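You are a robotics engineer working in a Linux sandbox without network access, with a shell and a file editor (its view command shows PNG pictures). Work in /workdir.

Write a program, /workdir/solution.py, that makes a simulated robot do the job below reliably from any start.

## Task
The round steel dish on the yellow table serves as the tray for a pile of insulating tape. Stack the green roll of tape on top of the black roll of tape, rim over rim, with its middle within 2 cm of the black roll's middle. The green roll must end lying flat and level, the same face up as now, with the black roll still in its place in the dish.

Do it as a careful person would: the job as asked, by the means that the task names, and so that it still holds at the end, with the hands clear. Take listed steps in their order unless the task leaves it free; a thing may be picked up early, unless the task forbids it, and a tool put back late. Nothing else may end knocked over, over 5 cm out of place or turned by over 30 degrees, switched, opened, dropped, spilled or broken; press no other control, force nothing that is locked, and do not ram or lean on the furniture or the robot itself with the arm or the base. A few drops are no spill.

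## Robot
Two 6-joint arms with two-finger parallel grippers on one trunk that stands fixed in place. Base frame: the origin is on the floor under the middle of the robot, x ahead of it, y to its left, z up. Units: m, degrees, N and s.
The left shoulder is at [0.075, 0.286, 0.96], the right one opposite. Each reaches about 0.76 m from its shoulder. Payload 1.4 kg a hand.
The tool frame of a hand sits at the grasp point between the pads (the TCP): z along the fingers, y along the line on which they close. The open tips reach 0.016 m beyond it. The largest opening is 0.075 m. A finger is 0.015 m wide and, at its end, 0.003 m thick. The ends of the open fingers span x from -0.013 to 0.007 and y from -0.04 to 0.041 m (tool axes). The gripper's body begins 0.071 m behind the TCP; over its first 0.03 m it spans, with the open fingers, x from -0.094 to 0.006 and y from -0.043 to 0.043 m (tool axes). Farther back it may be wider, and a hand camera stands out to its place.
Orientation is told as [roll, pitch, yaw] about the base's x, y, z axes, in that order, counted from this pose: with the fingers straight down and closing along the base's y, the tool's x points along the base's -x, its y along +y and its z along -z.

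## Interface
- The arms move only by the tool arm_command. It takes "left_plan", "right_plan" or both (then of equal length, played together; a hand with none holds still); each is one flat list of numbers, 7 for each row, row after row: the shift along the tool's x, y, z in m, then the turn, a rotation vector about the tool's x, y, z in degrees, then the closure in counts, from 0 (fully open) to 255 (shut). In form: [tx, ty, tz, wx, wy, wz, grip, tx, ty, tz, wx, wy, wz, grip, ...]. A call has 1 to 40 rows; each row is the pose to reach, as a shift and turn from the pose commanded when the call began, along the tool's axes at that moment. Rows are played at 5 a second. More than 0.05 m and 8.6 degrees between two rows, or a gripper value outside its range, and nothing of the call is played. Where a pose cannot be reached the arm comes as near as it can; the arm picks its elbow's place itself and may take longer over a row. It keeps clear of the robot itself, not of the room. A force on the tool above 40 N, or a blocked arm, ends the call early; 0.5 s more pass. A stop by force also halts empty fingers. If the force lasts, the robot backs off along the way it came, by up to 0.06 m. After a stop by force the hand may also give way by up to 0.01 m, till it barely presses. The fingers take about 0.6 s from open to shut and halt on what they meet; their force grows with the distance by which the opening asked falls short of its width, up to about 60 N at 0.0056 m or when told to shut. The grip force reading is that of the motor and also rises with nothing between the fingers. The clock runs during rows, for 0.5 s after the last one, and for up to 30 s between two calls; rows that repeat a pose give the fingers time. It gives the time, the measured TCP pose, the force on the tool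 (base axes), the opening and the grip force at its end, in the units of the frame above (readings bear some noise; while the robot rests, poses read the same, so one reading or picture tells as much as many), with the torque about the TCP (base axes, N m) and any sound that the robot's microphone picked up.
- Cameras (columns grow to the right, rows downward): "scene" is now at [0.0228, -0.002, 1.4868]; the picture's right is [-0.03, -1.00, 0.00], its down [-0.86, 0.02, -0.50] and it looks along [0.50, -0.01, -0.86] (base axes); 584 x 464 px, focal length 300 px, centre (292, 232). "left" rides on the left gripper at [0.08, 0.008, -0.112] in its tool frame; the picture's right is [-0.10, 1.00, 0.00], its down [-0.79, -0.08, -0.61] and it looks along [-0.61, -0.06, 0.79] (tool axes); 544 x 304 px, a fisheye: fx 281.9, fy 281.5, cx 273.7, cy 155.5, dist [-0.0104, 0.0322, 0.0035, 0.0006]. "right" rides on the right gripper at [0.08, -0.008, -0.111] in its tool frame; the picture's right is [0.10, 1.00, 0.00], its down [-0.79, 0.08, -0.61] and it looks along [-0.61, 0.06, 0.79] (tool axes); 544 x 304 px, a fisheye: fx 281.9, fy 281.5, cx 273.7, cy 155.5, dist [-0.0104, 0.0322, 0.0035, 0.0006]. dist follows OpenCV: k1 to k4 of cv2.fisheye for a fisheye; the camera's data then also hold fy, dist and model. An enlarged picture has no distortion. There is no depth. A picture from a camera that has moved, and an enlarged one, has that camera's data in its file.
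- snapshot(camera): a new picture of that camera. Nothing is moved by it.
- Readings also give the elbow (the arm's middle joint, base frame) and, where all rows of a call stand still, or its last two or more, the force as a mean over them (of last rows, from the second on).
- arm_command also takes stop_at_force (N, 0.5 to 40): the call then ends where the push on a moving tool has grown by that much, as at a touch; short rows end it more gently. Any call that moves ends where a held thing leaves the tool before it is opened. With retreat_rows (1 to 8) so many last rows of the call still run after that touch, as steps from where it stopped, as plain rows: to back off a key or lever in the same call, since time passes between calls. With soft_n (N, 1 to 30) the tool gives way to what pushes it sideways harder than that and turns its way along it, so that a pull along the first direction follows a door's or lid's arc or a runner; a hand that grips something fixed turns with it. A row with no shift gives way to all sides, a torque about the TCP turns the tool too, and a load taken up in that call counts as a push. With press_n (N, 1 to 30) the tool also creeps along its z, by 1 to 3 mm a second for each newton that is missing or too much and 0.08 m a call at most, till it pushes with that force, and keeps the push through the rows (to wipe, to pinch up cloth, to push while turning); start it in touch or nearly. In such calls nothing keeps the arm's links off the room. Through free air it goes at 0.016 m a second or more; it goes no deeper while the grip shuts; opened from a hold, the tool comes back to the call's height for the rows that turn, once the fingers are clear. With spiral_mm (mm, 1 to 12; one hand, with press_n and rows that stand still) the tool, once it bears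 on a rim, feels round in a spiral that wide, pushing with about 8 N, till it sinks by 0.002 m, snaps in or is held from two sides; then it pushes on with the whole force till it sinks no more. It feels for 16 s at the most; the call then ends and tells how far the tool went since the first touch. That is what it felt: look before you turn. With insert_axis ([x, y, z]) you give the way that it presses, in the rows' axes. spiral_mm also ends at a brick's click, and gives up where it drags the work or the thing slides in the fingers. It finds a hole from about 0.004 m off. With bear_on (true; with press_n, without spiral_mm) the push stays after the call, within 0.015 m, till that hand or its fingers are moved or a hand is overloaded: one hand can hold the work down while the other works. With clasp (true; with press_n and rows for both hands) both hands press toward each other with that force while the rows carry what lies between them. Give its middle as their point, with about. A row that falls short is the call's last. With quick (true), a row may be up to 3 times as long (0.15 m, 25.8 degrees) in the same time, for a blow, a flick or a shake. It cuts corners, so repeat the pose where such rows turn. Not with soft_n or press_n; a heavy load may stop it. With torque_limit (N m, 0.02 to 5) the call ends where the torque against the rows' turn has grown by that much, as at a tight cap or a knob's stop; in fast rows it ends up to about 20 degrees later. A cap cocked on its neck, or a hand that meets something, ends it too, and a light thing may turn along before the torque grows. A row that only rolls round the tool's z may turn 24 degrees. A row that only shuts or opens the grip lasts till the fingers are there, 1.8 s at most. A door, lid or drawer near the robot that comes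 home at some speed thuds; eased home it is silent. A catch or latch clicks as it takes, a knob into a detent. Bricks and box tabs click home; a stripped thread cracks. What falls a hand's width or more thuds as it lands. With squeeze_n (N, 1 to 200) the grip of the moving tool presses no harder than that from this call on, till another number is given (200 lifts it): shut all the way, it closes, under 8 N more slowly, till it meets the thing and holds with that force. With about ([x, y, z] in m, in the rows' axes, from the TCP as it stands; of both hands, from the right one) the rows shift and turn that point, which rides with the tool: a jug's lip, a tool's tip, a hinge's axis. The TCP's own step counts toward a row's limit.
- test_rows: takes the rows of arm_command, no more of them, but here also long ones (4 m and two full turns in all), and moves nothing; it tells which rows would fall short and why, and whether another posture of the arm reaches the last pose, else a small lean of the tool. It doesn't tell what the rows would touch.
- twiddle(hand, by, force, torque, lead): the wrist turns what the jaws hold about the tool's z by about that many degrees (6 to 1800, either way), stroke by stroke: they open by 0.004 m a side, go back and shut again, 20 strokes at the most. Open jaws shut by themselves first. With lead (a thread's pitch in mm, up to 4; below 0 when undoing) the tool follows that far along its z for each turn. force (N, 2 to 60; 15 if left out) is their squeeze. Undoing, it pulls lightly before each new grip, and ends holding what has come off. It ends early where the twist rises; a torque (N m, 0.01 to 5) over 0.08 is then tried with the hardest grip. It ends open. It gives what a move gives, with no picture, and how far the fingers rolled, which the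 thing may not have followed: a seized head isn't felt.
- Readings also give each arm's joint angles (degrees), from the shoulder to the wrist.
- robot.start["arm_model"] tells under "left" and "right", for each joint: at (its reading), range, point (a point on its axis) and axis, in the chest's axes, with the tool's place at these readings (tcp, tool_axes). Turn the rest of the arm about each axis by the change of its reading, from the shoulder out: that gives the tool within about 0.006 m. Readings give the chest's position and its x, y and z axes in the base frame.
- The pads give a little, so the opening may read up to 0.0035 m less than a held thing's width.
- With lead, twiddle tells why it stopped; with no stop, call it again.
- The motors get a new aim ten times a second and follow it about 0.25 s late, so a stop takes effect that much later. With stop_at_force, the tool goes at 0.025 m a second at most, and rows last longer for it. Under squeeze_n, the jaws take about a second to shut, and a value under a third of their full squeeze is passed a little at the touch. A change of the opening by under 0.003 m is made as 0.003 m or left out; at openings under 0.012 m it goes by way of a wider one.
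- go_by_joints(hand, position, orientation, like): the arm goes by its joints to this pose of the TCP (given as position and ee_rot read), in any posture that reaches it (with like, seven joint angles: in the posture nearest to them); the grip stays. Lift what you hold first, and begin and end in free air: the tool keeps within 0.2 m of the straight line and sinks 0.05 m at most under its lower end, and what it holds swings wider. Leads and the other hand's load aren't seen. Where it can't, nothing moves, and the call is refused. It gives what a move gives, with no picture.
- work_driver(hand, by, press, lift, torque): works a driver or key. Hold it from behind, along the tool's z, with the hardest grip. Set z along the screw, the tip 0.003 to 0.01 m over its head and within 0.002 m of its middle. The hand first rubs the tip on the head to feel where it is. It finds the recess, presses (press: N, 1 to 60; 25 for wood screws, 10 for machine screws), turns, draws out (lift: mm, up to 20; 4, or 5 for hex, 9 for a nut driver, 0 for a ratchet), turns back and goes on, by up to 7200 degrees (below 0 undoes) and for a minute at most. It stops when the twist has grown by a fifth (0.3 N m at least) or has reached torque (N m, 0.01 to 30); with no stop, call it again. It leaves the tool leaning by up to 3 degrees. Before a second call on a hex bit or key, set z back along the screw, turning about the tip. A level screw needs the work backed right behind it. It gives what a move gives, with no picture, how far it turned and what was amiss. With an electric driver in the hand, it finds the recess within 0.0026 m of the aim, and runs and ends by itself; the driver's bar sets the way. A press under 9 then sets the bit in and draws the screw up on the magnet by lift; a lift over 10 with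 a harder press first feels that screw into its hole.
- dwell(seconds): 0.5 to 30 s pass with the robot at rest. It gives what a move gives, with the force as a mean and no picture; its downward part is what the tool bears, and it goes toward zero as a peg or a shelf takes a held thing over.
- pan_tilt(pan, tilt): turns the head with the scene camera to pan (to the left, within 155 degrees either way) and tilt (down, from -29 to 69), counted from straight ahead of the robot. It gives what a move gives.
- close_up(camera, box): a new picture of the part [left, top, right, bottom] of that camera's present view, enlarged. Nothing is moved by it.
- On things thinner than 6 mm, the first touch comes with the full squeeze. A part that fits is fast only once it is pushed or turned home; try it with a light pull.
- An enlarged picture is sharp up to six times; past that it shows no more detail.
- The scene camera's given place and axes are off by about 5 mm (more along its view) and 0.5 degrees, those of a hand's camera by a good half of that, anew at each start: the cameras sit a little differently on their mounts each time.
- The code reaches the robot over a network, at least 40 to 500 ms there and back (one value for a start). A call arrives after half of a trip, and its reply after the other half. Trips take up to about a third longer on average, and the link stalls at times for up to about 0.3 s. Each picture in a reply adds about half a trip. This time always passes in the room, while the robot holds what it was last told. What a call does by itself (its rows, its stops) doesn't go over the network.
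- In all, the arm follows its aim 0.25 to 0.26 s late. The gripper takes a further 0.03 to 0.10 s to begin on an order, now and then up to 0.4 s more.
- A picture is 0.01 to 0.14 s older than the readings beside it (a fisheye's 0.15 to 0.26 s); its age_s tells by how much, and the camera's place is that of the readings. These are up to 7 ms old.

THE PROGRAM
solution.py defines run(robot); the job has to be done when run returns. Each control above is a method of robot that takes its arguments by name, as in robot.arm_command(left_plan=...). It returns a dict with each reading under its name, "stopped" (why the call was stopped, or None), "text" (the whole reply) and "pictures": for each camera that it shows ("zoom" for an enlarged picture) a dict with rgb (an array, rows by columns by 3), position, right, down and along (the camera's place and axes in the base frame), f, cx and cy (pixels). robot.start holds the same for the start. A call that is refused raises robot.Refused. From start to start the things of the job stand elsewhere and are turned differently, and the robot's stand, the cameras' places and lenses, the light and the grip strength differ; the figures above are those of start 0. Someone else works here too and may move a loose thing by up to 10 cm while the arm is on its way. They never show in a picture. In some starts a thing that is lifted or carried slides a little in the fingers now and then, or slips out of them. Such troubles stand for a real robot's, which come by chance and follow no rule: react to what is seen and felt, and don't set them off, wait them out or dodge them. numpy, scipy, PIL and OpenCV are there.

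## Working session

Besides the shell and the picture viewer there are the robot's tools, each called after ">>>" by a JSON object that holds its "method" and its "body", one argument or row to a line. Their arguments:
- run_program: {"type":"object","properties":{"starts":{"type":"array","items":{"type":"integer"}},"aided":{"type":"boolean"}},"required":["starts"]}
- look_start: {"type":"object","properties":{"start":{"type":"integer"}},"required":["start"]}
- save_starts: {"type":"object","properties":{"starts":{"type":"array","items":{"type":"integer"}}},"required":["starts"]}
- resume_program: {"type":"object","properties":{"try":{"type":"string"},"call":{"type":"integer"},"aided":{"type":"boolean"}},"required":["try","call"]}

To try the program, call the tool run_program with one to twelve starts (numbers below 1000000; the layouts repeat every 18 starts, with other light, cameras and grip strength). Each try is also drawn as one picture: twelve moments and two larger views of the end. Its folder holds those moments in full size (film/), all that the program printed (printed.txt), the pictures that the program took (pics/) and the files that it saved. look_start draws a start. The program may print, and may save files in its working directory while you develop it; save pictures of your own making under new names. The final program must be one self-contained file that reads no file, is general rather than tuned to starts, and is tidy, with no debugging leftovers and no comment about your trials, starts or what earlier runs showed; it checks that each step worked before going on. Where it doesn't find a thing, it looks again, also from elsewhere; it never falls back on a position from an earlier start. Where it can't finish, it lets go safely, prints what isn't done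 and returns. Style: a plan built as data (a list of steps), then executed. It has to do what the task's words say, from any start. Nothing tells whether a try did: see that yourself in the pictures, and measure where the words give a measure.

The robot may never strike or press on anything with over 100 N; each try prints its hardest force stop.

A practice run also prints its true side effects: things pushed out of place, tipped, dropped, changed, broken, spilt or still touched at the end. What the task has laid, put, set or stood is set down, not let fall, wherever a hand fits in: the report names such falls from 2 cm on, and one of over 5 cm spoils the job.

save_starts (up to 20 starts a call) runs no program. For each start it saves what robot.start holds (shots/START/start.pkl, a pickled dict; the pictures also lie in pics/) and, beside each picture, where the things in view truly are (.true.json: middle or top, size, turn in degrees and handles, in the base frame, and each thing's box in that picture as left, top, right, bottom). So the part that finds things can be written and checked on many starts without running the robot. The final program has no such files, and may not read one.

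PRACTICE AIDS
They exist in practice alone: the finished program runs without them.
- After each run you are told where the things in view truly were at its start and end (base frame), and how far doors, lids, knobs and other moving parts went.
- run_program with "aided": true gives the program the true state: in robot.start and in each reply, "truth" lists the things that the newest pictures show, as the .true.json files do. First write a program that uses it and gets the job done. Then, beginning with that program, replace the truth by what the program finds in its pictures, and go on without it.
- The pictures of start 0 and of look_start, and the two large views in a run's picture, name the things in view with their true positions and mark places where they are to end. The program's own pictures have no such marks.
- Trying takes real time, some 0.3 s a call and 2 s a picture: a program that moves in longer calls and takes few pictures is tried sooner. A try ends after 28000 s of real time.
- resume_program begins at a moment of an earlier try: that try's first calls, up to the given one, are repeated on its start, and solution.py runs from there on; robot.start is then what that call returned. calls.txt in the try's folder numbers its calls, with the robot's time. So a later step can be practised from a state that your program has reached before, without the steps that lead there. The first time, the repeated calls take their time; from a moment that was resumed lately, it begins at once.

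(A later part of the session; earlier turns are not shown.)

```bash
cd /workdir && cat core.py
```

```text
"""Stack the green roll of tape on the black roll that lies in the steel dish.

The head camera finds both rolls and the free table. One hand takes the green roll across its
outside, leaning as far as the reach asks, and its own camera guides the last centimetres of both
the pick and the set-down. A roll that lies too far out is first pulled nearer with a fingertip.
"""
from collections import namedtuple
from itertools import product

import cv2
import numpy as np
from scipy import ndimage
from scipy.optimize import least_squares
from scipy.spatial.transform import Rotation

# The things (m).
ROLL_RADIUS, ROLL_HEIGHT = 0.0311, 0.019
CORE_OUTER, CORE_INNER = 0.0204, 0.0173
DISH_RADIUS, DISH_HEIGHT, DISH_FLOOR = 0.075, 0.042, 0.014
CLUTTER_HEIGHT = 0.045

# The gripper (m, tool axes).
TIP = np.array([0.006, 0.0, 0.016])
PAD = np.array([0.0, 0.0, 0.009])
TIP_SPREAD = 0.0395
FINGER_SECTIONS = [(0.016, -0.005, 0.003), (-0.005, -0.025, 0.008), (-0.03, -0.047, 0.019),
                   (-0.06, -0.094, 0.031)]  # z, far x, thickness
OPENING, LENS_HOUSING = 0.075, 0.011
OPEN, SHUT = 0, 255

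# The way of working.
SQUEEZE = 30
TIP_CLEARANCE = 0.005
CARRY_HEIGHT = 0.06
BEST_LEAN, MOST_LEAN = 34, 48
ROUNDS = 8

UP = np.array([0.0, 0.0, 1.0])
FINGERS_DOWN = np.diag([-1.0, 1.0, -1.0])
ANGLES = np.linspace(0, 2 * np.pi, 72, endpoint=False)

Pose = namedtuple("Pose", "position axes")
Roll = namedtuple("Roll", "top normal")
Stance = namedtuple("Stance", "heading lean spin", defaults=[0])
Step = namedtuple("Step", "name action arguments", defaults=[()])


class Setback(Exception):
    """A step did not work out: the job goes on from a fresh look at the table."""


# ---------------------------------------------------------------- geometry

def unit(v):
    return v / (np.linalg.norm(v, axis=-1, keepdims=True) + 1e-12)


def turn(axis, degrees):
    return cv2.Rodrigues(np.asarray(axis, float) * np.radians(degrees))[0]


def rotation_vector(matrix):
    return Rotation.from_matrix(matrix).as_rotvec(degrees=True)


def angle_between(a, b):
    return np.degrees(np.arccos(np.clip(a @ b, -1, 1)))


def swing(a, b):
    """The smallest rotation that takes direction a to direction b."""
    return turn(unit(np.cross(a, b)), angle_between(a, b))


def level(v):
    return v * [1, 1, 0]


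def direction(heading):
    return turn(UP, heading)[:, 0]


def spokes(normal, angles=ANGLES):
    a = unit(np.cross([0.0, 1.0, 0.0], normal))
    return np.outer(np.cos(angles), a) + np.outer(np.sin(angles), np.cross(normal, a))


def stance_axes(stance):
    """Tool axes with the fingers leaning from the vertical toward the heading."""
    return turn(UP, stance.heading) @ turn([0, -1, 0], stance.lean) @ FINGERS_DOWN @ turn(UP, stance.spin)


def shifted(pose, by):
    return Pose(pose.position + by, pose.axes)


def backed(pose, distance):
    return shifted(pose, -distance * pose.axes[:, 2])


def in_base(pose, roll):
    return Roll(pose.position + pose.axes @ roll.top, pose.axes @ roll.normal)


def in_tool(pose, roll):
    return Roll((roll.top - pose.position) @ pose.axes, roll.normal @ pose.axes)


def grasp_pose(roll, stance):
    """The pads on both sides of the roll's axis, the tips just above its lower face."""
    axes = swing(UP, roll.normal) @ stance_axes(stance)
    depth = ROLL_HEIGHT - TIP_CLEARANCE + roll.normal @ axes @ (TIP - PAD)
    return Pose(roll.top - depth * roll.normal - axes @ PAD, axes)


def rest_pose(held, seat, stance):
    """The pose that sets the held roll (tool frame) on the point seat, its far side raised by stance.lean."""
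    axes = swing(held.normal @ FINGERS_DOWN, UP) @ FINGERS_DOWN
    axes = turn(UP, stance.heading) @ turn([0, -1, 0], stance.lean) @ axes
    lift = ROLL_RADIUS * np.sin(np.radians(abs(stance.lean)))
    return Pose(seat + lift * UP - axes @ (held.top - ROLL_HEIGHT * held.normal), axes)


def hook_pose(roll, stance):
    """The shut fingertips dipped into the near side of the roll's hole."""
    axes = stance_axes(stance)
    point = roll.top - 0.004 * direction(stance.heading) - 0.005 * UP
    return Pose(point - axes @ [-0.001, 0, TIP[2]], axes)


# ---------------------------------------------------------------- pictures

class View:
    """A picture without distortion, with the place of its camera."""

    def __init__(self, picture, camera=None):
        self.rgb = picture["rgb"].astype(np.float32)
        self.origin, self.axes = camera or camera_pose(picture)
        self.f = picture["f"]
        self.centre = np.array([picture["cx"], picture["cy"]]) - 0.5
        self.size = np.array(self.rgb.shape[1::-1])

    def project(self, points):
        v = (points - self.origin) @ self.axes
        return self.centre + self.f * v[..., :2] / np.maximum(v[..., 2:], 1e-3)

    def rays(self, pixels):
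        v = (pixels - self.centre) / self.f
        return unit(np.c_[v, np.ones(len(v))] @ self.axes.T)

    def shows(self, pixels):
        return np.all((pixels > 2) & (pixels < self.size - 3), axis=-1)

    def colour(self, points):
        return np.median(sample(self.rgb, self.project(points)[None])[0], axis=0)


def camera_pose(picture):
    axes = np.array([picture[k] for k in ("right", "down", "along")]).T
    return Pose(np.array(picture["position"], float), Rotation.from_matrix(axes).as_matrix())


def sample(image, pixels):
    return cv2.remap(image, pixels.astype(np.float32), None, cv2.INTER_LINEAR, borderMode=cv2.BORDER_REPLICATE)


def is_green(rgb):
    return rgb[..., 1] > 1.13 * np.maximum(rgb[..., 0], rgb[..., 2]) + 3


def is_yellow(rgb):
    red, green, blue = np.moveaxis(rgb, -1, 0)
    return (blue < 0.68 * red) & (green > 0.65 * red) & (green < 1.05 * red) & (red > 40)


def has_colour(view, roll, colour):
    face = view.colour(roll.top + (ROLL_RADIUS + CORE_OUTER) / 2 * spokes(roll.normal))
    if colour == "green":
        return is_green(face)
    core = view.colour(roll.top + (CORE_OUTER + CORE_INNER) / 2 * spokes(roll.normal))
    return not is_green(face) and not is_yellow(face) and face[0] < 0.75 * core[0] and core[0] > core[2]


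def circle_poses(rays, radius):
    """The two poses (centre from the camera, normal) of a circle seen along these rays, and the misfit."""
    mean = unit(rays.mean(axis=0))
    basis = swing(UP, mean)
    local = rays @ basis
    xy = local[:, :2] / local[:, 2:]
    scale = np.abs(xy).max()
    x, y = (xy / scale).T
    terms = np.c_[x * x, x * y, y * y, x, y]
    k = np.linalg.lstsq(terms, np.ones(len(x)), rcond=None)[0]
    misfit = np.std(terms @ k) / 2
    k = k / scale ** np.array([2, 2, 2, 1, 1])
    cone = np.array([[k[0], k[1] / 2, k[3] / 2], [k[1] / 2, k[2], k[4] / 2], [k[3] / 2, k[4] / 2, -1]])
    (low, middle, high), vectors = np.linalg.eigh(cone)
    if middle <= 0:
        return [], misfit
    axis, _, across = (basis @ vectors).T
    g, h = np.sqrt((high - middle) / (high - low)), np.sqrt((middle - low) / (high - low))
    poses = []
    for sign in (1, -1):
        normal = sign * g * across + h * axis
        centre = radius / np.sqrt(-high * low) * (sign * g * low * across + h * high * axis)
        centre *= np.sign(centre @ mean)
        poses.append((centre, -normal * np.sign(normal @ centre)))
    return poses, misfit


def guesses_from_cores(view, up):
    """Rough poses of rolls, best first, from pale ellipses that may be their card cores."""
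    red = cv2.GaussianBlur(view.rgb[..., 0], (0, 0), 0.7)
    guesses = []
    for threshold in np.geomspace(25, 190, 12):
        contours, tree = cv2.findContours((red > threshold).astype(np.uint8), cv2.RETR_CCOMP, cv2.CHAIN_APPROX_NONE)
        for index, contour in enumerate(contours):
            if tree[0, index, 3] >= 0 or not 30 < len(contour) < 1500:
                continue
            hull = cv2.convexHull(contour)[:, 0]
            poses, misfit = circle_poses(view.rays(hull), CORE_OUTER) if len(hull) >= 12 else ([], 1)
            if poses and misfit < 0.04:
                centre, normal = max(poses, key=lambda pose: pose[1] @ up)
                if normal @ up > 0.6:
                    guesses.append((misfit, Roll(view.origin + centre, normal)))
    return [roll for _, roll in sorted(guesses, key=lambda guess: guess[0])]


def moved(roll, x):
    """The roll shifted by x[:3] (mm) and tilted by x[3:] (degrees)."""
    tilt = np.radians(x[3:]) @ spokes(roll.normal, np.array([0, np.pi / 2]))
    return Roll(roll.top + x[:3] / 1000, unit(roll.normal + tilt))


def guesses_from_green(view, up):
    """Rough poses of the green roll from the outlines of the largest green patches."""
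    mask = ndimage.binary_opening(is_green(cv2.GaussianBlur(view.rgb, (0, 0), 1)), iterations=2)
    contours = cv2.findContours(mask.astype(np.uint8), cv2.RETR_EXTERNAL, cv2.CHAIN_APPROX_NONE)[0]
    sides = np.c_[np.cos(ANGLES), np.sin(ANGLES)].T
    guesses = []
    for contour in sorted(contours, key=cv2.contourArea, reverse=True)[:2]:
        if len(contour) < 60:
            continue
        rays = view.rays(contour[:, 0])
        ray = unit(rays.mean(axis=0))
        distance = ROLL_RADIUS / np.linalg.norm(rays - ray, axis=1).max()
        first = Roll(view.origin + distance * ray + ROLL_HEIGHT / 2 * up, up)
        extents = (contour[:, 0] @ sides).max(axis=0)

        def misfit(x):
            roll = moved(first, x)
            rim = roll.top + ROLL_RADIUS * spokes(roll.normal)
            pixels = view.project(np.r_[rim, rim - ROLL_HEIGHT * roll.normal])
            return np.r_[(pixels @ sides).max(axis=0) - extents, x[3:] / 5]

        guesses.append(moved(first, least_squares(misfit, np.zeros(5), loss="soft_l1", max_nfev=40).x))
    return guesses


def edge_shifts(image, pixels, normals, width):
    """How far along each normal the image falls most steeply, and where that fall is a clear edge."""
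    steps = np.linspace(-width, width, 41)
    line = pixels[:, None] + steps[:, None] * normals[:, None]
    fall = sample(image, line - normals[:, None]) - sample(image, line + normals[:, None])
    peak = fall.max(axis=1)
    near_peak = np.abs(steps - steps[fall.argmax(axis=1)][:, None]) < 2
    weight = np.clip(fall - 0.7 * peak[:, None], 0, None) * near_peak
    return weight @ steps / (weight.sum(axis=1) + 1e-9), peak > max(3, 0.25 * np.percentile(peak, 75))


def fit_roll(view, guess, colour):
    """Fit the core's two edges, and a green roll's outline, to the picture: the roll and the share that fits."""
    red = cv2.GaussianBlur(view.rgb[..., 0], (0, 0), 0.8)
    greenness = cv2.GaussianBlur(view.rgb[..., 1] - view.rgb[..., 0], (0, 0), 1.0)
    circles = [(CORE_OUTER, 0, red), (CORE_INNER, 0, -red)]
    if colour == "green":
        circles += [(ROLL_RADIUS, 0, greenness), (ROLL_RADIUS, ROLL_HEIGHT, greenness)]

    def outlines(x, angles=ANGLES):
        roll = moved(guess, x)
        out = spokes(roll.normal, angles)
        return view.project(np.array([roll.top + radius * out - depth * roll.normal for radius, depth, _ in circles]))

    x = np.zeros(5)
    for search in (0.003, 0.002, 0.001, 0.0007):
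        roll = moved(guess, x)
        sight = view.origin - roll.top
        height, distance = sight @ roll.normal, np.linalg.norm(sight)
        wall_seen = spokes(roll.normal) @ sight > ROLL_RADIUS
        core_seen = np.full(len(ANGLES), height > 0.1 * distance)
        seen = np.array([core_seen, core_seen, wall_seen != (height > 0), wall_seen])[:len(circles)]
        pixels = outlines(x)
        normals = unit(outlines(x, ANGLES + 0.01) - pixels)[..., ::-1] * [1, -1]
        normals *= np.sign(np.sum(normals * (pixels - pixels.mean(axis=1, keepdims=True)), axis=(1, 2)))[:, None, None]
        if colour == "green" and height <= 0:
            normals[2] *= np.sign(np.sum(normals[2] * (pixels[2] - pixels[3]), axis=-1))[:, None]
        width = max(2.5, search * view.f / distance)
        found = [edge_shifts(circle[2], p, n, width) for circle, p, n in zip(circles, pixels, normals)]
        shifts, clear = map(np.array, zip(*found))
        used = seen & clear & view.shows(pixels)

        def errors(x):
            return np.sum((outlines(x) - pixels) * normals, axis=-1) - shifts

        x = least_squares(lambda x: np.r_[errors(x)[used], x[3:] / 10], x, loss="cauchy", f_scale=0.7, max_nfev=20).x
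    fits = used & (np.abs(errors(x)) < 1.2)
    share = fits[:2].mean(axis=1).min()
    if colour == "green":
        outline_share = fits[2:].sum() / max(seen[2:].sum(), 1)
        share = (share + outline_share) / 2 if core_seen[0] else outline_share
    return moved(guess, x), share


def find_roll(view, colour, up, is_likely, hints=()):
    """The roll of that colour that fits the picture best, or None."""
    guesses = [roll for roll in guesses_from_cores(view, up) if is_likely(roll) and has_colour(view, roll, colour)]
    guesses = guesses[:4] + list(hints) + (guesses_from_green(view, up) if colour == "green" else [])
    best, best_share = None, 0.45
    for guess in filter(is_likely, guesses):
        roll, share = fit_roll(view, guess, colour)
        if share > best_share and is_likely(roll) and (colour == "green" or has_colour(view, roll, colour)):
            best, best_share = roll, share
        if best_share > 0.9:
            break
    return best


def find_fingertip(red, expected):
    """The pixel of the dark fingertip that points up in the picture near the expected one, or None."""
    left, top = np.round(expected).astype(int) - [40, 36]
    patch = cv2.GaussianBlur(red, (0, 0), 1)[top:top + 84, left:left + 80]
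    dark, light = np.percentile(patch[-10:], 20), np.percentile(patch[:12], 25)
    if light < 1.4 * dark + 10:
        return None
    labels = ndimage.label(patch < dark + 0.45 * (light - dark))[0]
    rows, columns = np.nonzero(labels == np.bincount(labels[-1], minlength=2)[1:].argmax() + 1)
    if len(rows) == 0 or rows.min() < 4:
        return None
    end = columns[rows < rows.min() + 6]
    return np.array([left + end.mean(), top + rows.min() - 0.5]) if np.ptp(end) < 22 else None


class Table:
    """The free part of the table top, as the head camera shows it."""

    CELL, CORNER, CELLS = 0.005, np.array([0.0, -0.8]), (220, 320)

    def __init__(self, view, green, black):
        self.dish = black.top
        self.height = black.top[2] - ROLL_HEIGHT - DISH_FLOOR
        xy = self.CORNER + self.CELL * np.moveaxis(np.indices(self.CELLS), 0, -1)
        pixels = view.project(np.dstack([xy, np.full(self.CELLS, self.height)]))
        free = is_yellow(sample(view.rgb, pixels)) & view.shows(pixels)
        for top, radius in ((green.top, ROLL_RADIUS + 0.022), (black.top + 0.009 * UP, DISH_RADIUS + 0.015)):
            sight = top - view.origin
            covered = view.origin + sight * (self.height - view.origin[2]) / sight[2]
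            for middle in (top, covered):
                free |= np.linalg.norm(xy - middle[:2], axis=-1) < radius
        free = ~ndimage.binary_opening(~free, iterations=2)
        self.to_border = ndimage.distance_transform_edt(free) * self.CELL
< truncated lines 362-539 >
...lf.table = None  # as the head camera saw them
        self.arm = self.stance = self.target = self.held = self.seat = self.origin = None
        self.stacked = False

    # ----- looking at the table

    def zoom(self, view, point, half_size):
        pixel = view.project(point)
        half = half_size * view.f / np.linalg.norm(point - view.origin) * view.size / view.size[1]
        half = np.maximum(half, view.size / 12)
        if not view.shows(pixel):
            return None
        pixel = np.clip(pixel, half, view.size - half)
        box = [int(value) for value in (*(pixel - half), *(pixel + half))]
        return View(self.robot.close_up(camera="scene", box=box)["pictures"]["zoom"])

    def search(self, view):
        """Look through the space within reach, part by part, then closely at each roll found."""
        shoulder = np.mean([arm.chain.points[0] for arm in self.arms], axis=0)
        found = {}

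        def is_likely(roll):
            return abs(roll.top[2] - shoulder[2] + 0.15) < 0.2

        for ahead, aside in ((0.5, 0), (0.55, -0.3), (0.55, 0.3), (0.3, 0.25), (0.3, -0.25), (0.8, 0)):
            part = self.zoom(view, shoulder + [ahead, aside, -0.15], 0.24) if len(found) < 2 else None
            for colour in {"green", "black"} - set(found) if part else ():
                rough = find_roll(part, colour, UP, is_likely)
                close = rough and self.zoom(view, rough.top, 0.1)
                roll = close and find_roll(close, colour, UP, is_likely, [rough])
                if roll:
                    found[colour] = Roll(roll.top, UP if angle_between(roll.normal, UP) < 4 else roll.normal)
        return found

    def survey(self):
        """Find both rolls and the free table; where one is missing, look again from another side."""
        for pan, tilt in ((0, 52), (25, 58), (-25, 58), (0, 40)):
            self.robot.pan_tilt(pan=pan, tilt=tilt)
            view = View(self.robot.snapshot(camera="scene")["pictures"]["scene"])
            found = self.search(view)
            if "green" in found and "black" not in found and self.black:
                if np.linalg.norm(found["green"].top - self.black.top) < 2 * ROLL_RADIUS:
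                    found["black"] = self.black
            if len(found) == 2:
                self.green, self.black = found["green"], found["black"]
                self.table = Table(view, self.green, self.black)
                return
        raise Setback("the head camera does not find both rolls")

    def clear_view(self):
        for arm in self.arms:
            if np.linalg.norm(level(arm.reading.position - arm.chain.points[0]) - [0.2, 0, 0]) > 0.05:
                if arm.reading.position[2] < arm.chain.points[0, 2] - 0.03:
                    arm.move(shifted(backed(arm.pose, 0.04), 0.05 * UP))
                arm.park()

    # ----- choosing how to work

    def best_stance(self, arm, stances, pose_of, opening, spare):
        """The cheapest of the (cost, stance) that has room and is within reach, with its full cost."""
        hull, rated = arm.hull(opening), []
        for cost, stance in stances:
            pose = pose_of(stance)
            room = self.table.room(pose.position + hull @ pose.axes.T)
            over_table = (pose.position + arm.housing() @ pose.axes.T)[:, 2].min() - self.table.height
            if room > 0.004 and over_table > 0.012:
                rated.append((cost + 1500 * max(0, 0.025 - room), stance, shifted(pose, arm.offset)))
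        for cost, stance, pose in sorted(rated, key=lambda entry: entry[0]):
            if arm.reaches(pose, spare):
                return cost, stance
        return np.inf, None

    def around(self, arm, point, leans, cost_of, spins=(0,)):
        heading = arm.chain.heading_to(point)
        return [(cost_of(lean) + 0.25 * abs(swerve), Stance(heading + swerve, lean, spin))
                for lean in leans for swerve in (0, -12, 12, -24, 24, -36, 36, -50, 50) for spin in spins]

    def choose_rest(self, arm, held, seat, spare):
        stances = self.around(arm, seat, (0, 2, 4, 6), lambda lean: 2.5 * lean)
        return self.best_stance(arm, stances, lambda stance: rest_pose(held, seat, stance), OPENING, spare)

    def choose_grasp(self, arms, spare):
        """The arm and stance that both take the green roll and bring it onto the black one."""
        best = (np.inf, None, None)
        leans = sorted(range(10, MOST_LEAN + 1, 2), key=lambda lean: abs(lean - BEST_LEAN))
        for lean, arm in product(leans, arms):
            if abs(lean - BEST_LEAN) >= best[0]:
                break
            stances = self.around(arm, self.green.top, [lean], lambda lean: abs(lean - BEST_LEAN))
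            cost, stance = self.best_stance(arm, stances, lambda s: grasp_pose(self.green, s), OPENING, spare)
            if cost < best[0]:
                held = in_tool(grasp_pose(self.green, stance), self.green)
                cost += self.choose_rest(arm, held, self.black.top, spare)[0]
                best = min(best, (cost, arm, stance), key=lambda entry: entry[0])
        return best[1:]

    def choose_hook(self, arms, spare):
        best = (np.inf, None, None)
        for arm in arms:
            stances = self.around(arm, self.green.top, range(34, 56, 4), lambda lean: lean, spins=(-90, 90))
            cost, stance = self.best_stance(arm, stances, lambda s: hook_pose(self.green, s), 0, spare)
            best = min(best, (cost, arm, stance), key=lambda entry: entry[0])
        return best[1:]

    def choose_pull(self, arm):
        """The slide that brings the green roll nearest to the arm and keeps it on free table."""
        start, inward = self.green.top, arm.chain.heading_to(self.green.top) + 180
        border = min(self.table.lookup(self.table.to_border, start)[0] - 0.005, 0.13)
        options = []
        for swerve, length in product(range(-50, 51, 10), (0.04, 0.055, 0.07)):
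            slide = length * direction(inward + swerve)
            path = start + np.outer([0.5, 1], slide)
            from_dish = np.linalg.norm(level(path[-1] - self.black.top)) - DISH_RADIUS - ROLL_RADIUS
            if self.table.lookup(self.table.to_border, path).min() > border and from_dish > 0.035:
                options.append((length * np.cos(np.radians(swerve)), slide))
        if not options:
            raise Setback("there is no free table to pull the green roll onto")
        return max(options, key=lambda option: option[0])[1]

    def plan(self):
        """The steps that the table calls for, as it was last seen."""
        self.arm, self.stance = self.choose_grasp(self.arms, 0.01)
        if self.arm:
            return [Step("look closely at the green roll", self.inspect, (grasp_pose, self.choose_grasp)),
                    Step("put the fingers round it", self.close_in, (grasp_pose, 0.035)),
                    Step("grip it", self.grip),
                    Step("lift it", self.lift),
                    Step("carry it over the black roll", self.carry),
                    Step("set it down", self.set_down),
                    Step("let go", self.let_go),
                    Step("check the pile", self.check_pile),
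                    Step("take the hands away", self.clear_view),
                    Step("check the pile with the hands clear", self.confirm)]
        self.arm, self.stance = self.choose_hook(self.arms, 0.004)
        if self.arm:
            return [Step("look closely at the green roll", self.inspect, (hook_pose, self.choose_hook)),
                    Step("shut the fingers", self.arm.set_grip, (SHUT,)),
                    Step("dip them into the roll", self.close_in, (hook_pose, 0.03)),
                    Step("pull it nearer", self.pull, (self.choose_pull(self.arm),))]
        raise Setback("neither arm reaches the green roll")

    # ----- the steps

    def inspect(self, pose_of, choose):
        """Come near with the hand camera, and choose the stance again with what it shows."""
        arm = self.arm
        self.target = Roll(self.green.top + arm.offset, self.green.normal)
        for distance in (0.14, 0.1, 0.07):
            arm.move(backed(pose_of(self.target, self.stance), distance))
            self.target = arm.locate(arm.view(), "green", self.target)
        if np.linalg.norm(self.target.top - self.green.top) > 0.035:
            raise Setback("the green roll has moved")
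        arm.offset = self.target.top - self.green.top
        stance = choose([arm], 0.003)[1]
        if stance is None:
            raise Setback("the green roll lies too far out for this stance")
        if stance != self.stance:
            self.stance = stance
            arm.move(backed(pose_of(self.target, stance), 0.07))
            self.target = arm.locate(arm.view(), "green", self.target)

    def close_in(self, pose_of, distance):
        """Line up just short of the roll, then go the rest of the way."""
        arm = self.arm
        for _ in range(5):
            arm.move(backed(pose_of(self.target, self.stance), distance), speed=0.08, trim=True)
            before, self.target = self.target, arm.locate(arm.view(), "green", self.target)
            if np.linalg.norm(self.target.top - before.top) > 0.015:
                raise Setback("the green roll has moved")
            miss = (pose_of(self.target, self.stance).position - arm.pose.position) @ arm.pose.axes
            if abs(miss[1]) < 0.002 and abs(miss[0]) < 0.003:
                break
        arm.move(pose_of(self.target, self.stance), speed=0.04, trim=True)

    def grip(self):
        arm = self.arm
        for _ in range(4):
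            self.target = arm.locate(arm.view(), "green", self.target)
            pose = grasp_pose(self.target, self.stance)
            miss = pose.position - arm.pose.position
            if np.linalg.norm(miss) > 0.018:
                raise Setback("the fingers are not round the green roll")
            if abs(miss @ self.target.normal) < 0.0025 and np.linalg.norm(miss) < 0.005:
                break
            arm.move(pose, speed=0.04, trim=True)
        self.origin = self.target.top - ROLL_HEIGHT * self.target.normal
        arm.set_grip(SHUT)
        self.held = arm.held_roll(arm.view())

    def lift(self):
        arm = self.arm
        rise = max(0.03, self.table.height + arm.offset[2] + CARRY_HEIGHT - self.origin[2])
        arm.move(shifted(arm.pose, rise * UP - 0.012 * direction(self.stance.heading)), speed=0.08)
        self.held = arm.held_roll(arm.view())

    def over_seat(self, height, back=0.0):
        pose = rest_pose(self.held, self.seat.top, self.stance)
        return shifted(pose, height * UP - back * direction(self.stance.heading))

    def carry(self):
        arm = self.arm
        self.seat = Roll(self.black.top + arm.offset, UP)
        for height, back, trim in ((0.05, 0.015, False), (0.03, 0.0, True), (0.03, 0.0, True), (0.03, 0.0, True)):
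            stance = self.choose_rest(arm, self.held, self.black.top, 0.005)[1]
            if stance is None:
                raise Setback("the green roll cannot be set down as it is held")
            self.stance = stance
            arm.move(self.over_seat(height, back), speed=0.12, trim=trim)
            view = arm.view()
            self.held = arm.held_roll(view)
            self.seat = arm.locate(view, "black", self.seat)
            if np.linalg.norm(self.seat.top - self.black.top) > 0.04:
                raise Setback("the black roll has moved")
            arm.offset = self.seat.top - self.black.top
            if trim and np.linalg.norm(level(self.over_seat(0).position - arm.pose.position)) < 0.003:
                break

    def set_down(self):
        arm = self.arm
        for height in (0.008, -0.002, -0.002):
            arm.move(self.over_seat(height), speed=0.03, trim=True)
            self.held = arm.held_roll(arm.view())
            miss = arm.pose.position - self.over_seat(0).position
            if height < 0 and miss[2] < 0.002:
                break
        if np.linalg.norm(level(miss)) > 0.012 or miss[2] > 0.008:
            raise Setback("the green roll does not come to rest on the black one")

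    def let_go(self):
        arm = self.arm
        arm.set_grip(OPEN)
        self.held = None
        arm.move(shifted(backed(arm.pose, 0.05), 0.02 * UP), speed=0.06)

    def check_pile(self):
        expected = Roll(self.seat.top + ROLL_HEIGHT * UP, UP)
        skew = self.arm.skew
        roll = self.arm.locate(self.arm.view(), "green", expected)
        tilt = np.linalg.norm(rotation_vector(skew.T @ self.arm.skew)) + angle_between(roll.normal, UP)
        miss = roll.top - expected.top
        if np.linalg.norm(level(miss)) > 0.012 or abs(miss[2]) > 0.008 or tilt > 5:
            raise Setback("the green roll does not lie squarely on the black one")

    def confirm(self):
        self.survey()
        sight = unit(self.black.top - self.table_camera())
        miss = self.green.top - ROLL_HEIGHT * UP - self.black.top
        if np.linalg.norm(miss - sight * (miss @ sight)) > 0.014 or self.green.normal is not UP:
            raise Setback("the green roll has not stayed on the black one")
        self.stacked = True

    def table_camera(self):
        return self.robot.start["pictures"]["scene"]["position"]

    def pull(self, slide):
        arm = self.arm
        arm.move(shifted(hook_pose(self.target, self.stance), slide), speed=0.04, trim=True)
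        arm.move(shifted(backed(arm.pose, 0.01), 0.04 * UP), speed=0.06)
        arm.set_grip(OPEN)

    def let_go_safely(self):
        """After a setback: put a held roll back where it came from, and open the fingers."""
        arm = self.arm
        if arm is None or arm.grip == OPEN:
            return
        if self.held and abs(arm.width - 2 * ROLL_RADIUS) < 0.008:
            self.seat, self.stance = Roll(self.origin, UP), Stance(arm.chain.heading_to(self.origin), 0)
            arm.move(shifted(arm.pose, 0.03 * UP), speed=0.08)
            arm.move(self.over_seat(CARRY_HEIGHT), speed=0.12)
            arm.move(self.over_seat(-0.002), speed=0.04)
        self.let_go()

    def execute(self, steps):
        for step in steps:
            try:
                step.action(*step.arguments)
            except (Setback, self.robot.Refused) as trouble:
                raise Setback(f"could not {step.name}: {trouble}") from trouble


def run(robot):
    job = Job(robot)
    for _ in range(ROUNDS):
        try:
            job.execute([Step("let go safely", job.let_go_safely),
                         Step("clear the view", job.clear_view),
                         Step("find the rolls", job.survey)])
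            job.execute(job.plan())
        except Setback as trouble:
            print(trouble)
        if job.stacked:
            print("The green roll lies on the black one.")
            return
    job.let_go_safely()
    print("Not done: the green roll is not stacked on the black one.")
```

```bash
cd /workdir && cat debug.py && ls runs runs/005_start4 runs/005_start4/pics | head -80 && head -60 runs/005_start4/log.txt
```

```text
# ======== development only
np.set_printoptions(precision=1, suppress=True, linewidth=200)
_T = {"t": 0, "truth": None, "n": 0}
_F = open("log.txt", "w")
def _log(*a): print(*a, file=_F, flush=True)
class _Spy:
    def __init__(s, r): s.r = r; s.start = r.start; s.Refused = r.Refused
    def __getattr__(s, k):
        def f(**kw):
            out = getattr(s.r, k)(**kw); _T["n"] += 1
            _T["t"] = out.get("time_s", _T["t"]); _T["reply"] = out
            if out.get("truth"): _T["truth"] = out["truth"]
            return out
        return f
def _tr():
    return " | ".join(f"{o['centre']} tilt {o['tilt']}" for o in _T["truth"] or [] if o["name"] == "insulating tape")
def _wrap(cls, name, after):
    old = getattr(cls, name)
    def new(self, *a, **k):
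        try: out = old(self, *a, **k)
        except Setback as e:
            _log("   SETBACK", name, e, _tr()); raise
        after(self, out, *a, **k); return out
    setattr(cls, name, new)
_wrap(Arm, "move", lambda s, o, pose, **k: _log(f"  #{_T['n']} {_T['t']} move {s.hand[0]} to", pose.position * 1e3, "err", (s.pose.position - pose.position) * 1e3, rotation_vector(s.pose.axes @ pose.axes.T), "F", _T["reply"][s.hand + "_force"], "w", s.width, "elb", _T["reply"][s.hand + "_joint angles"][3]))
_wrap(Arm, "set_grip", lambda s, o, g: _log(f"  #{_T['n']} grip", g, s.width, _T["reply"][s.hand + "_grasp_force"], _tr()))
_wrap(Arm, "locate", lambda s, o, v, c, e: _log(f"  #{_T['n']} locate", c, o.top * 1e3, "skew", rotation_vector(s.skew), "share", round(_T["share"], 2), _tr()))
_wrap(Arm, "held_roll", lambda s, o, v: _log(f"  #{_T['n']} held", o.top * 1e3, "lean/roll", np.degrees([np.arctan2(-o.normal[0], -o.normal[2]), np.arcsin(o.normal[1])]), "base", in_base(s.pose, o).top * 1e3, "share", round(_T["share"], 2), _tr()))
_wrap(Arm, "calibrate", lambda s, o, v: _log("  calib", s.hand, None if s.lens_shift is None else s.lens_shift * 1e3))
_wrap(Job, "survey", lambda s, o: _log(f"  #{_T['n']} survey green", s.green.top * 1e3, s.green.normal * 57, "black", s.black.top * 1e3, _tr()))
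_wrap(Job, "plan", lambda s, o: _log("PLAN", len(o), s.arm.hand, np.array(s.stance), "swerve", round(s.stance.heading - s.arm.chain.heading_to(s.green.top))))
_fit = fit_roll
_shares = {}
def fit_roll(*a):
    r, sh = _fit(*a); _shares[r.top.tobytes()] = sh; return r, sh
_find = find_roll
def find_roll(*a):
    r = _find(*a); _T["share"] = _shares[r.top.tobytes()] if r else 0; return r
_exec = Job.execute
def _execute(self, steps):
    for st in steps:
        _log(f"STEP #{_T['n']}", st.name, "" if self.stance is None else np.array(self.stance))
        try: _exec(self, [st])
        except Setback as e:
            _log("SETBACK", e); raise
Job.execute = _execute
_run = run
def run(robot):
    _run(_Spy(robot))
runs:
002_start2
003_start13
004_start0
005_start0
005_start4

runs/005_start4:
calls.txt
film
film.png
log.txt
pics
printed.txt
solution.py

runs/005_start4/pics:
000_left.json
000_left.png
000_right.json
000_right.png
000_scene.json
000_scene.png
005_scene.json
005_scene.png
006_zoom.json
006_zoom.png
007_zoom.json
007_zoom.png
008_zoom.json
008_zoom.png
011_zoom.json
011_zoom.png
013_zoom.json
013_zoom.png
015_zoom.json
015_zoom.png
018_zoom.json
018_zoom.png
020_zoom.json
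020_zoom.png
023_zoom.json
023_zoom.png
031_scene.json
031_scene.png
032_zoom.json
032_zoom.png
033_zoom.json
033_zoom.png
034_zoom.json
034_zoom.png
037_zoom.json
037_zoom.png
039_zoom.json
039_zoom.png
041_zoom.json
041_zoom.png
044_zoom.json
044_zoom.png
047_zoom.json
047_zoom.png
049_zoom.json
049_zoom.png
057_scene.json
057_scene.png
058_zoom.json
058_zoom.png
059_zoom.json
059_zoom.png
060_zoom.json
060_zoom.png
063_zoom.json
063_zoom.png
065_zoom.json
065_zoom.png
067_zoom.json
067_zoom.png
070_zoom.json
070_zoom.png
073_zoom.json
STEP #0 let go safely 
STEP #0 clear the view 
  #1 1.9 move l to [259.8 330.1 999.1] err [ 2.1  0.7 -0.1] [0.1 0.1 0.1] F [2.3, -0.8, 1.9] w 0.075 elb 115.0
  #2 4.9 move r to [ 260.  -329.9  999.1] err [-0.6 -0.1  0.9] [-0.3  0.5 -0.3] F [1.9, 0.4, 1.7] w 0.075 elb 115.0
STEP #2 find the rolls 
  #7 survey green [611.8  96.4 784.4] [ 0.  0. 57.] black [505.8 188.3 801.4] [0.6, 0.104, 0.769] tilt 0 | [0.497, 0.196, 0.783] tilt 0
PLAN 10 left [-32.3  34.    0. ] swerve -12
STEP #7 look closely at the green roll [-32.3  34.    0. ]
  #8 13.1 move l to [541.3 140.9 903.1] err [-2.7  2.5  2.6] [0.2 0.3 0.9] F [-8.5, 3.2, -1.5] w 0.075 elb 82.7
  calib left [ 1.6 -1.2 -1. ]
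  #9 locate green [600.8 101.6 776. ] skew [-0.  -0.6 -0. ] share 0.92 [0.6, 0.104, 0.769] tilt 0 | [0.497, 0.196, 0.783] tilt 0
  #10 15.4 move l to [549.2 134.1 861.6] err [1.8 1.1 8.7] [-0.3 -0.9  0.1] F [-1.0, 0.9, 1.9] w 0.075 elb 83.6
  #11 locate green [600.9 102.1 776.1] skew [-0.  -0.7  0. ] share 0.87 [0.6, 0.104, 0.769] tilt 0 | [0.497, 0.196, 0.783] tilt 0
  #12 17.6 move l to [563.5 125.7 836.8] err [-3.3  2.4  1.6] [ 0.   0.5 -0. ] F [-4.8, 2.5, 0.1] w 0.075 elb 80.5
  #13 locate green [601.3 102.4 776.8] skew [ 0.  -0.7 -0. ] share 0.69 [0.6, 0.104, 0.769] tilt 0 | [0.497, 0.196, 0.783] tilt 0
STEP #13 put the fingers round it [-32.3  34.    0. ]
  #14 20.3 move l to [580.5 115.6 808.4] err [ 1.2 -0.2  1.3] [-0.1  0.3 -0.1] F [-5.7, 3.9, 1.4] w 0.075 elb 73.4
  #15 locate green [601.5 102.9 777. ] skew [ 0.  -0.6 -0. ] share 0.8 [0.6, 0.104, 0.769] tilt 0 | [0.497, 0.196, 0.783] tilt 0
  #16 23.5 move l to [597.2 105.6 779.6] err [ 1.1 -0.9  1.2] [-0.2  0.2 -0.1] F [-6.7, 2.5, 1.0] w 0.075 elb 66.7
STEP #16 grip it [-32.3  34.    0. ]
  #17 locate green [601.9 103.2 777.2] skew [ 0.1 -0.7 -0.1] share 0.58 [0.6, 0.104, 0.769] tilt 0 | [0.497, 0.196, 0.783] tilt 0
  #18 grip 255 0.0611 29.8 [0.6, 0.104, 0.77] tilt 0 | [0.497, 0.196, 0.783] tilt 0
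   SETBACK held_roll the green roll is not between the fingers [0.6, 0.104, 0.77] tilt 0 | [0.497, 0.196, 0.783] tilt 0
SETBACK could not grip it: the green roll is not between the fingers
STEP #19 let go safely [-32.3  34.    0. ]
  #20 grip 0 0.075 0.1 [0.6, 0.104, 0.769] tilt 0 | [0.497, 0.196, 0.783] tilt 0
  #21 31.9 move l to [575.5 119.9 842.7] err [ 0.7 -1.7 -6.7] [0.2 0.3 0.2] F [3.6, -1.8, -1.4] w 0.075 elb 73.8
STEP #21 clear the view [-32.3  34.    0. ]
  #22 33.8 move l to [557.4 130.3 919.2] err [-1.5 -1.  -9.4] [0.3 0.8 0.1] F [-0.6, -0.5, -1.9] w 0.075 elb 71.9
  #23 37.4 move l to [259.8 330.1 999.1] err [ 3.6 -0.8  0.4] [-0.1 -0.2 -0.2] F [0.5, 0.1, 1.3] w 0.075 elb 114.6
STEP #23 find the rolls [-32.3  34.    0. ]
  #28 survey green [611.9  95.8 784. ] [ 0.  0. 57.] black [505.8 188.3 801.4] [0.6, 0.104, 0.769] tilt 0 | [0.497, 0.196, 0.783] tilt 0
PLAN 10 left [-32.3  34.    0. ] swerve -12
STEP #28 look closely at the green roll [-32.3  34.    0. ]
  #29 45.2 move l to [531.  146.4 895.1] err [-3.7  3.   1.7] [0.3 0.5 0.6] F [-5.5, 2.5, -0.5] w 0.075 elb 87.1
  #30 locate green [600.3 101.  775.9] skew [-0.1 -0.6  0. ] share 0.88 [0.6, 0.104, 0.769] tilt 0 | [0.497, 0.196, 0.783] tilt 0
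  #31 47.7 move l to [548.8 133.6 861.4] err [-3.4  2.7  1.5] [0.3 0.2 0.1] F [-5.8, 1.8, -0.2] w 0.075 elb 84.6
  #32 locate green [601.1 101.5 776.3] skew [-0.  -0.6  0. ] share 0.85 [0.6, 0.104, 0.769] tilt 0 | [0.497, 0.196, 0.783] tilt 0
  #33 50.1 move l to [563.7 125.1 836.9] err [-3.4  2.2  1.6] [ 0.1  0.3 -0.1] F [-10.2, 4.1, -0.1] w 0.075 elb 80.8
  #34 locate green [601.  101.9 776.8] skew [-0.  -0.6 -0. ] share 0.68 [0.6, 0.104, 0.769] tilt 0 | [0.497, 0.196, 0.783] tilt 0
STEP #34 put the fingers round it [-32.3  34.    0. ]
  #35 52.8 move l to [580.2 115.  808.4] err [ 0.6 -0.7  0.9] [-0.1  0.1 -0.2] F [-4.8, 2.8, 0.5] w 0.075 elb 74.1
  #36 locate green [601.  102.2 777.2] skew [ 0.  -0.7 -0. ] share 0.79 [0.6, 0.104, 0.769] tilt 0 | [0.497, 0.196, 0.783] tilt 0
  #37 56.1 move l to [596.8 104.9 779.8] err [-0.2 -0.4  0.9] [-0.2  0.1 -0.2] F [-6.1, 2.1, 1.5] w 0.075 elb 67.4
STEP #37 grip it [-32.3  34.    0. ]
  #38 locate green [601.4 102.6 777.2] skew [ 0.1 -0.7 -0.1] share 0.61 [0.6, 0.104, 0.769] tilt 0 | [0.497, 0.196, 0.783] tilt 0
  #39 grip 255 0.0609 29.6 [0.601, 0.103, 0.77] tilt 0 | [0.497, 0.196, 0.783] tilt 0
   SETBACK held_roll the green roll is not between the fingers [0.601, 0.103, 0.77] tilt 0 | [0.497, 0.196, 0.783] tilt 0
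SETBACK could not grip it: the green roll is not between the fingers
STEP #40 let go safely [-32.3  34.    0. ]
  #41 grip 0 0.0748 0.1 [0.601, 0.103, 0.769] tilt 0 | [0.497, 0.196, 0.783] tilt 0
  #42 65.5 move l to [576.8 119.2 843. ] err [-1.4 -1.3 -7.5] [ 0.3  0.8 -0. ] F [11.6, -3.5, -0.1] w 0.0748 elb 73.6
STEP #42 clear the view [-32.3  34.    0. ]
  #43 67.4 move l to [556.8 129.9 918.8] err [ -2.   -1.1 -10.5] [0.4 0.7 0.1] F [4.7, -1.8, -1.2] w 0.0748 elb 71.9
  #44 71.1 move l to [259.8 330.1 999.1] err [ 2.9 -0.8  1.3] [-0.3 -0.5 -0.1] F [2.5, -0.7, 1.7] w 0.0748 elb 114.6
STEP #44 find the rolls [-32.3  34.    0. ]
  #49 survey green [612.4  95.  784.2] [ 0.  0. 57.] black [505.9 188.3 801.3] [0.601, 0.103, 0.769] tilt 0 | [0.497, 0.196, 0.783] tilt 0
PLAN 10 left [-32.4  34.    0. ] swerve -12
STEP #49 look closely at the green roll [-32.4  34.    0. ]
  #50 78.9 move l to [531.1 145.6 895.6] err [-2.4  2.9  2. ] [0.3 0.4 0.7] F [-4.6, 2.4, -1.0] w 0.0748 elb 86.6
```

```bash
cd /workdir && sed -n 355,545p core.py
```

```text
            sight = top - view.origin
            covered = view.origin + sight * (self.height - view.origin[2]) / sight[2]
            for middle in (top, covered):
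                free |= np.linalg.norm(xy - middle[:2], axis=-1) < radius
        free = ~ndimage.binary_opening(~free, iterations=2)
        self.to_border = ndimage.distance_transform_edt(free) * self.CELL
        self.to_clutter = ndimage.distance_transform_edt(free | ~ndimage.binary_fill_holes(free)) * self.CELL
        if free[ndimage.binary_fill_holes(free)].all():
            self.to_clutter[:] = 1.0

    def lookup(self, grid, points):
        cells = (np.atleast_2d(points)[:, :2] - self.CORNER) / self.CELL
        return ndimage.map_coordinates(grid, cells.T, order=1, mode="nearest")

    def room(self, points):
        """The least distance of these points from the dish's wall and from other things on the table."""
        height = points[:, 2] - self.height
        from_wall = np.abs(np.linalg.norm(level(points - self.dish), axis=1) - DISH_RADIUS + 0.004) - 0.004
        from_dish = np.maximum(from_wall, height - DISH_HEIGHT)
        from_clutter = np.maximum(self.lookup(self.to_clutter, points), height - CLUTTER_HEIGHT)
        return min(from_dish.min(), from_clutter.min())


# ---------------------------------------------------------------- the arms

class Chain:
    """An arm's joints, to tell which poses it reaches."""

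    def __init__(self, start, hand):
        model = start["arm_model"][hand]
        chest, axes = np.array(start["chest position"]), np.array(start["chest axes"])
        joints = np.linalg.norm(model["axis"], axis=1) > 0.5
        self.limits = (np.array(model["range"]) - np.array(model["at"])[:, None])[joints] + [3, -3]
        self.points = chest + np.array(model["point"])[joints] @ axes
        self.axes = unit(np.array(model["axis"])[joints] @ axes)
        self.tool = Pose(chest + np.array(model["tcp"]) @ axes, (np.array(model["tool_axes"]) @ axes).T)

    def heading_to(self, point):
        x, y, _ = point - self.points[0]
        return np.degrees(np.arctan2(y, x))

    def forward(self, angles):
        rotation, shift, points, axes = np.eye(3), np.zeros(3), [], []
        for point, axis, angle in zip(self.points, self.axes, angles):
            points.append(rotation @ point + shift)
            axes.append(rotation @ axis)
            rotation = rotation @ turn(axis, angle)
            shift = points[-1] - rotation @ point
        return Pose(rotation @ self.tool.position + shift, rotation @ self.tool.axes), np.array(points), np.array(axes)

    def reaches(self, pose):
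        angles = np.zeros(len(self.axes))
        for _ in range(40):
            tool, points, axes = self.forward(angles)
            error = np.r_[pose.position - tool.position, 0.2 * cv2.Rodrigues(pose.axes @ tool.axes.T)[0][:, 0]]
            if np.linalg.norm(error) < 0.001:
                return True
            jacobian = np.vstack([np.cross(axes, tool.position - points).T, 0.2 * axes.T])
            step = np.degrees(np.linalg.solve(jacobian.T @ jacobian + 2e-4 * np.eye(len(angles)), jacobian.T @ error))
            angles = np.clip(angles + step * min(1, 15 / np.abs(step).max()), *self.limits.T)
        return False


class Arm:
    """One arm with its camera. Its poses are true ones, as far as the camera has shown the readings' error."""

    def __init__(self, robot, hand):
        self.robot, self.hand = robot, hand
        self.chain = Chain(robot.start, hand)
        self.grip = OPEN
        self.take_readings(robot.start)
        self.aim = self.reading
        picture = robot.start["pictures"][hand]
        camera = camera_pose(picture)
        self.mount = Pose((camera.position - self.reading.position) @ self.reading.axes,
                          self.reading.axes.T @ camera.axes)
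        self.box = [int(picture["cx"]) - 110, 0, int(picture["cx"]) + 110, 220]
        self.skew = np.eye(3)  # the true tool axes in the read ones
        self.offset = np.zeros(3)  # where this hand finds a thing, less where the head camera does
        self.lens_shift = None  # the camera's true place less its given one
        self.brightest = 0

    @property
    def pose(self):
        return Pose(self.reading.position, self.reading.axes @ self.skew)

    def take_readings(self, reply):
        axes = Rotation.from_euler("xyz", reply[self.hand + "_ee_rot"], degrees=True).as_matrix() @ FINGERS_DOWN
        self.reading = Pose(np.array(reply[self.hand + "_position"]), axes)
        self.width = reply[self.hand + "_gripper_width"]

    def reaches(self, pose, spare):
        outward = direction(self.chain.heading_to(pose.position))
        return self.chain.reaches(Pose(pose.position + spare * outward, pose.axes @ self.skew.T))

    def housing(self):
        corners = np.array(list(product((-1, 1), (-1, 1), (-2, 0))))
        return self.mount.position + LENS_HOUSING * corners @ self.mount.axes.T

    def hull(self, opening):
        """Points on the fingers and the camera, in tool axes."""
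        fingers = [(x, side * (opening / 2 + thickness), z) for z, far, thickness in FINGER_SECTIONS
                   for x in np.linspace(TIP[0], far, 3) for side in (-1, 1)]
        return np.r_[fingers, self.housing(), [self.mount.position * [0.5, 1, 1]]]

    def command(self, rows, **options):
        plan = [float(value) for row in rows for value in row]
        reply = self.robot.arm_command(**{self.hand + "_plan": plan}, **options)
        self.take_readings(reply)
        if reply["stopped"]:
            self.aim = self.reading
            raise Setback(f"the {self.hand} arm stopped: {reply['stopped']}")

    def move(self, pose, speed=0.2, trim=False):
        """Go straight to the pose; with trim, also make up for how far the arm now rests from its aim."""
        goal = Pose(pose.position, pose.axes @ self.skew.T)
        if trim:
            lag = np.clip(self.aim.position - self.reading.position, -0.015, 0.015)
            goal = shifted(goal, lag)
        shift = (goal.position - self.aim.position) @ self.aim.axes
        twist = rotation_vector(self.aim.axes.T @ goal.axes)
        count = min(int(max(np.linalg.norm(shift) * 6 / speed, np.linalg.norm(twist) / 5)) + 2, 38)
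        time = np.linspace(0, 1, count + 1)[1:]
        shares = [*(time - 0.4 * np.sin(2 * np.pi * time) / (2 * np.pi)), 1]
        self.aim = goal
        self.command([[*(share * shift), *(share * twist), self.grip] for share in shares])

    def set_grip(self, grip):
        self.grip = grip
        self.command([[0, 0, 0, 0, 0, 0, grip]] * 4, squeeze_n=SQUEEZE)

    def park(self):
        side = 1 if self.hand == "left" else -1
        spot = self.chain.points[0] + [0.2, side * 0.03, 0.08]
        self.move(Pose(spot, stance_axes(Stance(0, 15))))

    def view(self):
        """What the hand camera shows now, in tool axes."""
        picture = self.robot.close_up(camera=self.hand, box=self.box)["pictures"]["zoom"]
        camera = camera_pose(picture)
        axes = camera.axes @ self.mount.axes.T
        self.reading = Pose(camera.position - axes @ self.mount.position, axes)
        if self.lens_shift is None and self.width > OPENING - 0.001:
            self.calibrate(View(picture, self.mount))
        return View(picture, self.mount if self.lens_shift is None else shifted(self.mount, self.lens_shift))

    def calibrate(self, view):
        """Find where the camera truly sits from the open fingertips, which stay dark in every picture."""
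        self.brightest = np.maximum(self.brightest, view.rgb[..., 0])
        tips = TIP + np.outer([-1, 1], [0, TIP_SPREAD, 0])
        pixels = [find_fingertip(self.brightest, pixel) for pixel in view.project(tips)]
        if all(pixel is not None for pixel in pixels):
            fit = least_squares(lambda x: (view.project(tips - x / 1000) - pixels).ravel(), np.zeros(3))
            if np.abs(fit.fun).max() < 1.5 and np.linalg.norm(fit.x) < 13:
                self.lens_shift = fit.x / 1000

    def locate(self, view, colour, expected):
        """The roll near the expected place. One that lies flat also shows how the hand truly leans."""
        hint = in_tool(self.pose, expected)
        seen = find_roll(view, colour, hint.normal, lambda roll: np.linalg.norm(roll.top - hint.top) < 0.06, [hint])
        if seen is None:
            raise Setback(f"the {self.hand} hand does not see the {colour} roll where it lay")
        up = UP @ self.pose.axes
        if expected.normal @ UP > 0.9999 and angle_between(seen.normal, UP @ self.reading.axes) < 12:
            self.skew = self.skew @ swing(seen.normal, up)
        return in_base(self.pose, seen)

    def held_roll(self, view):
        """The green roll between the fingers, in tool axes."""
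        seen = None
        if abs(self.width - 2 * ROLL_RADIUS) < 0.008:
            seen = find_roll(view, "green", UP @ self.pose.axes, lambda roll: np.linalg.norm(roll.top - PAD) < 0.04)
        if seen is None:
            raise Setback("the green roll is not between the fingers")
        return seen


# ---------------------------------------------------------------- the job

class Job:
    def __init__(self, robot):
        self.robot = robot
        self.arms = [Arm(robot, hand) for hand in ("left", "right")]
        self.green = self.black = self.table = None  # as the head camera saw them
        self.arm = self.stance = self.target = self.held = self.seat = self.origin = None
        self.stacked = False

    # ----- looking at the table

    def zoom(self, view, point, half_size):
        pixel = view.project(point)
```

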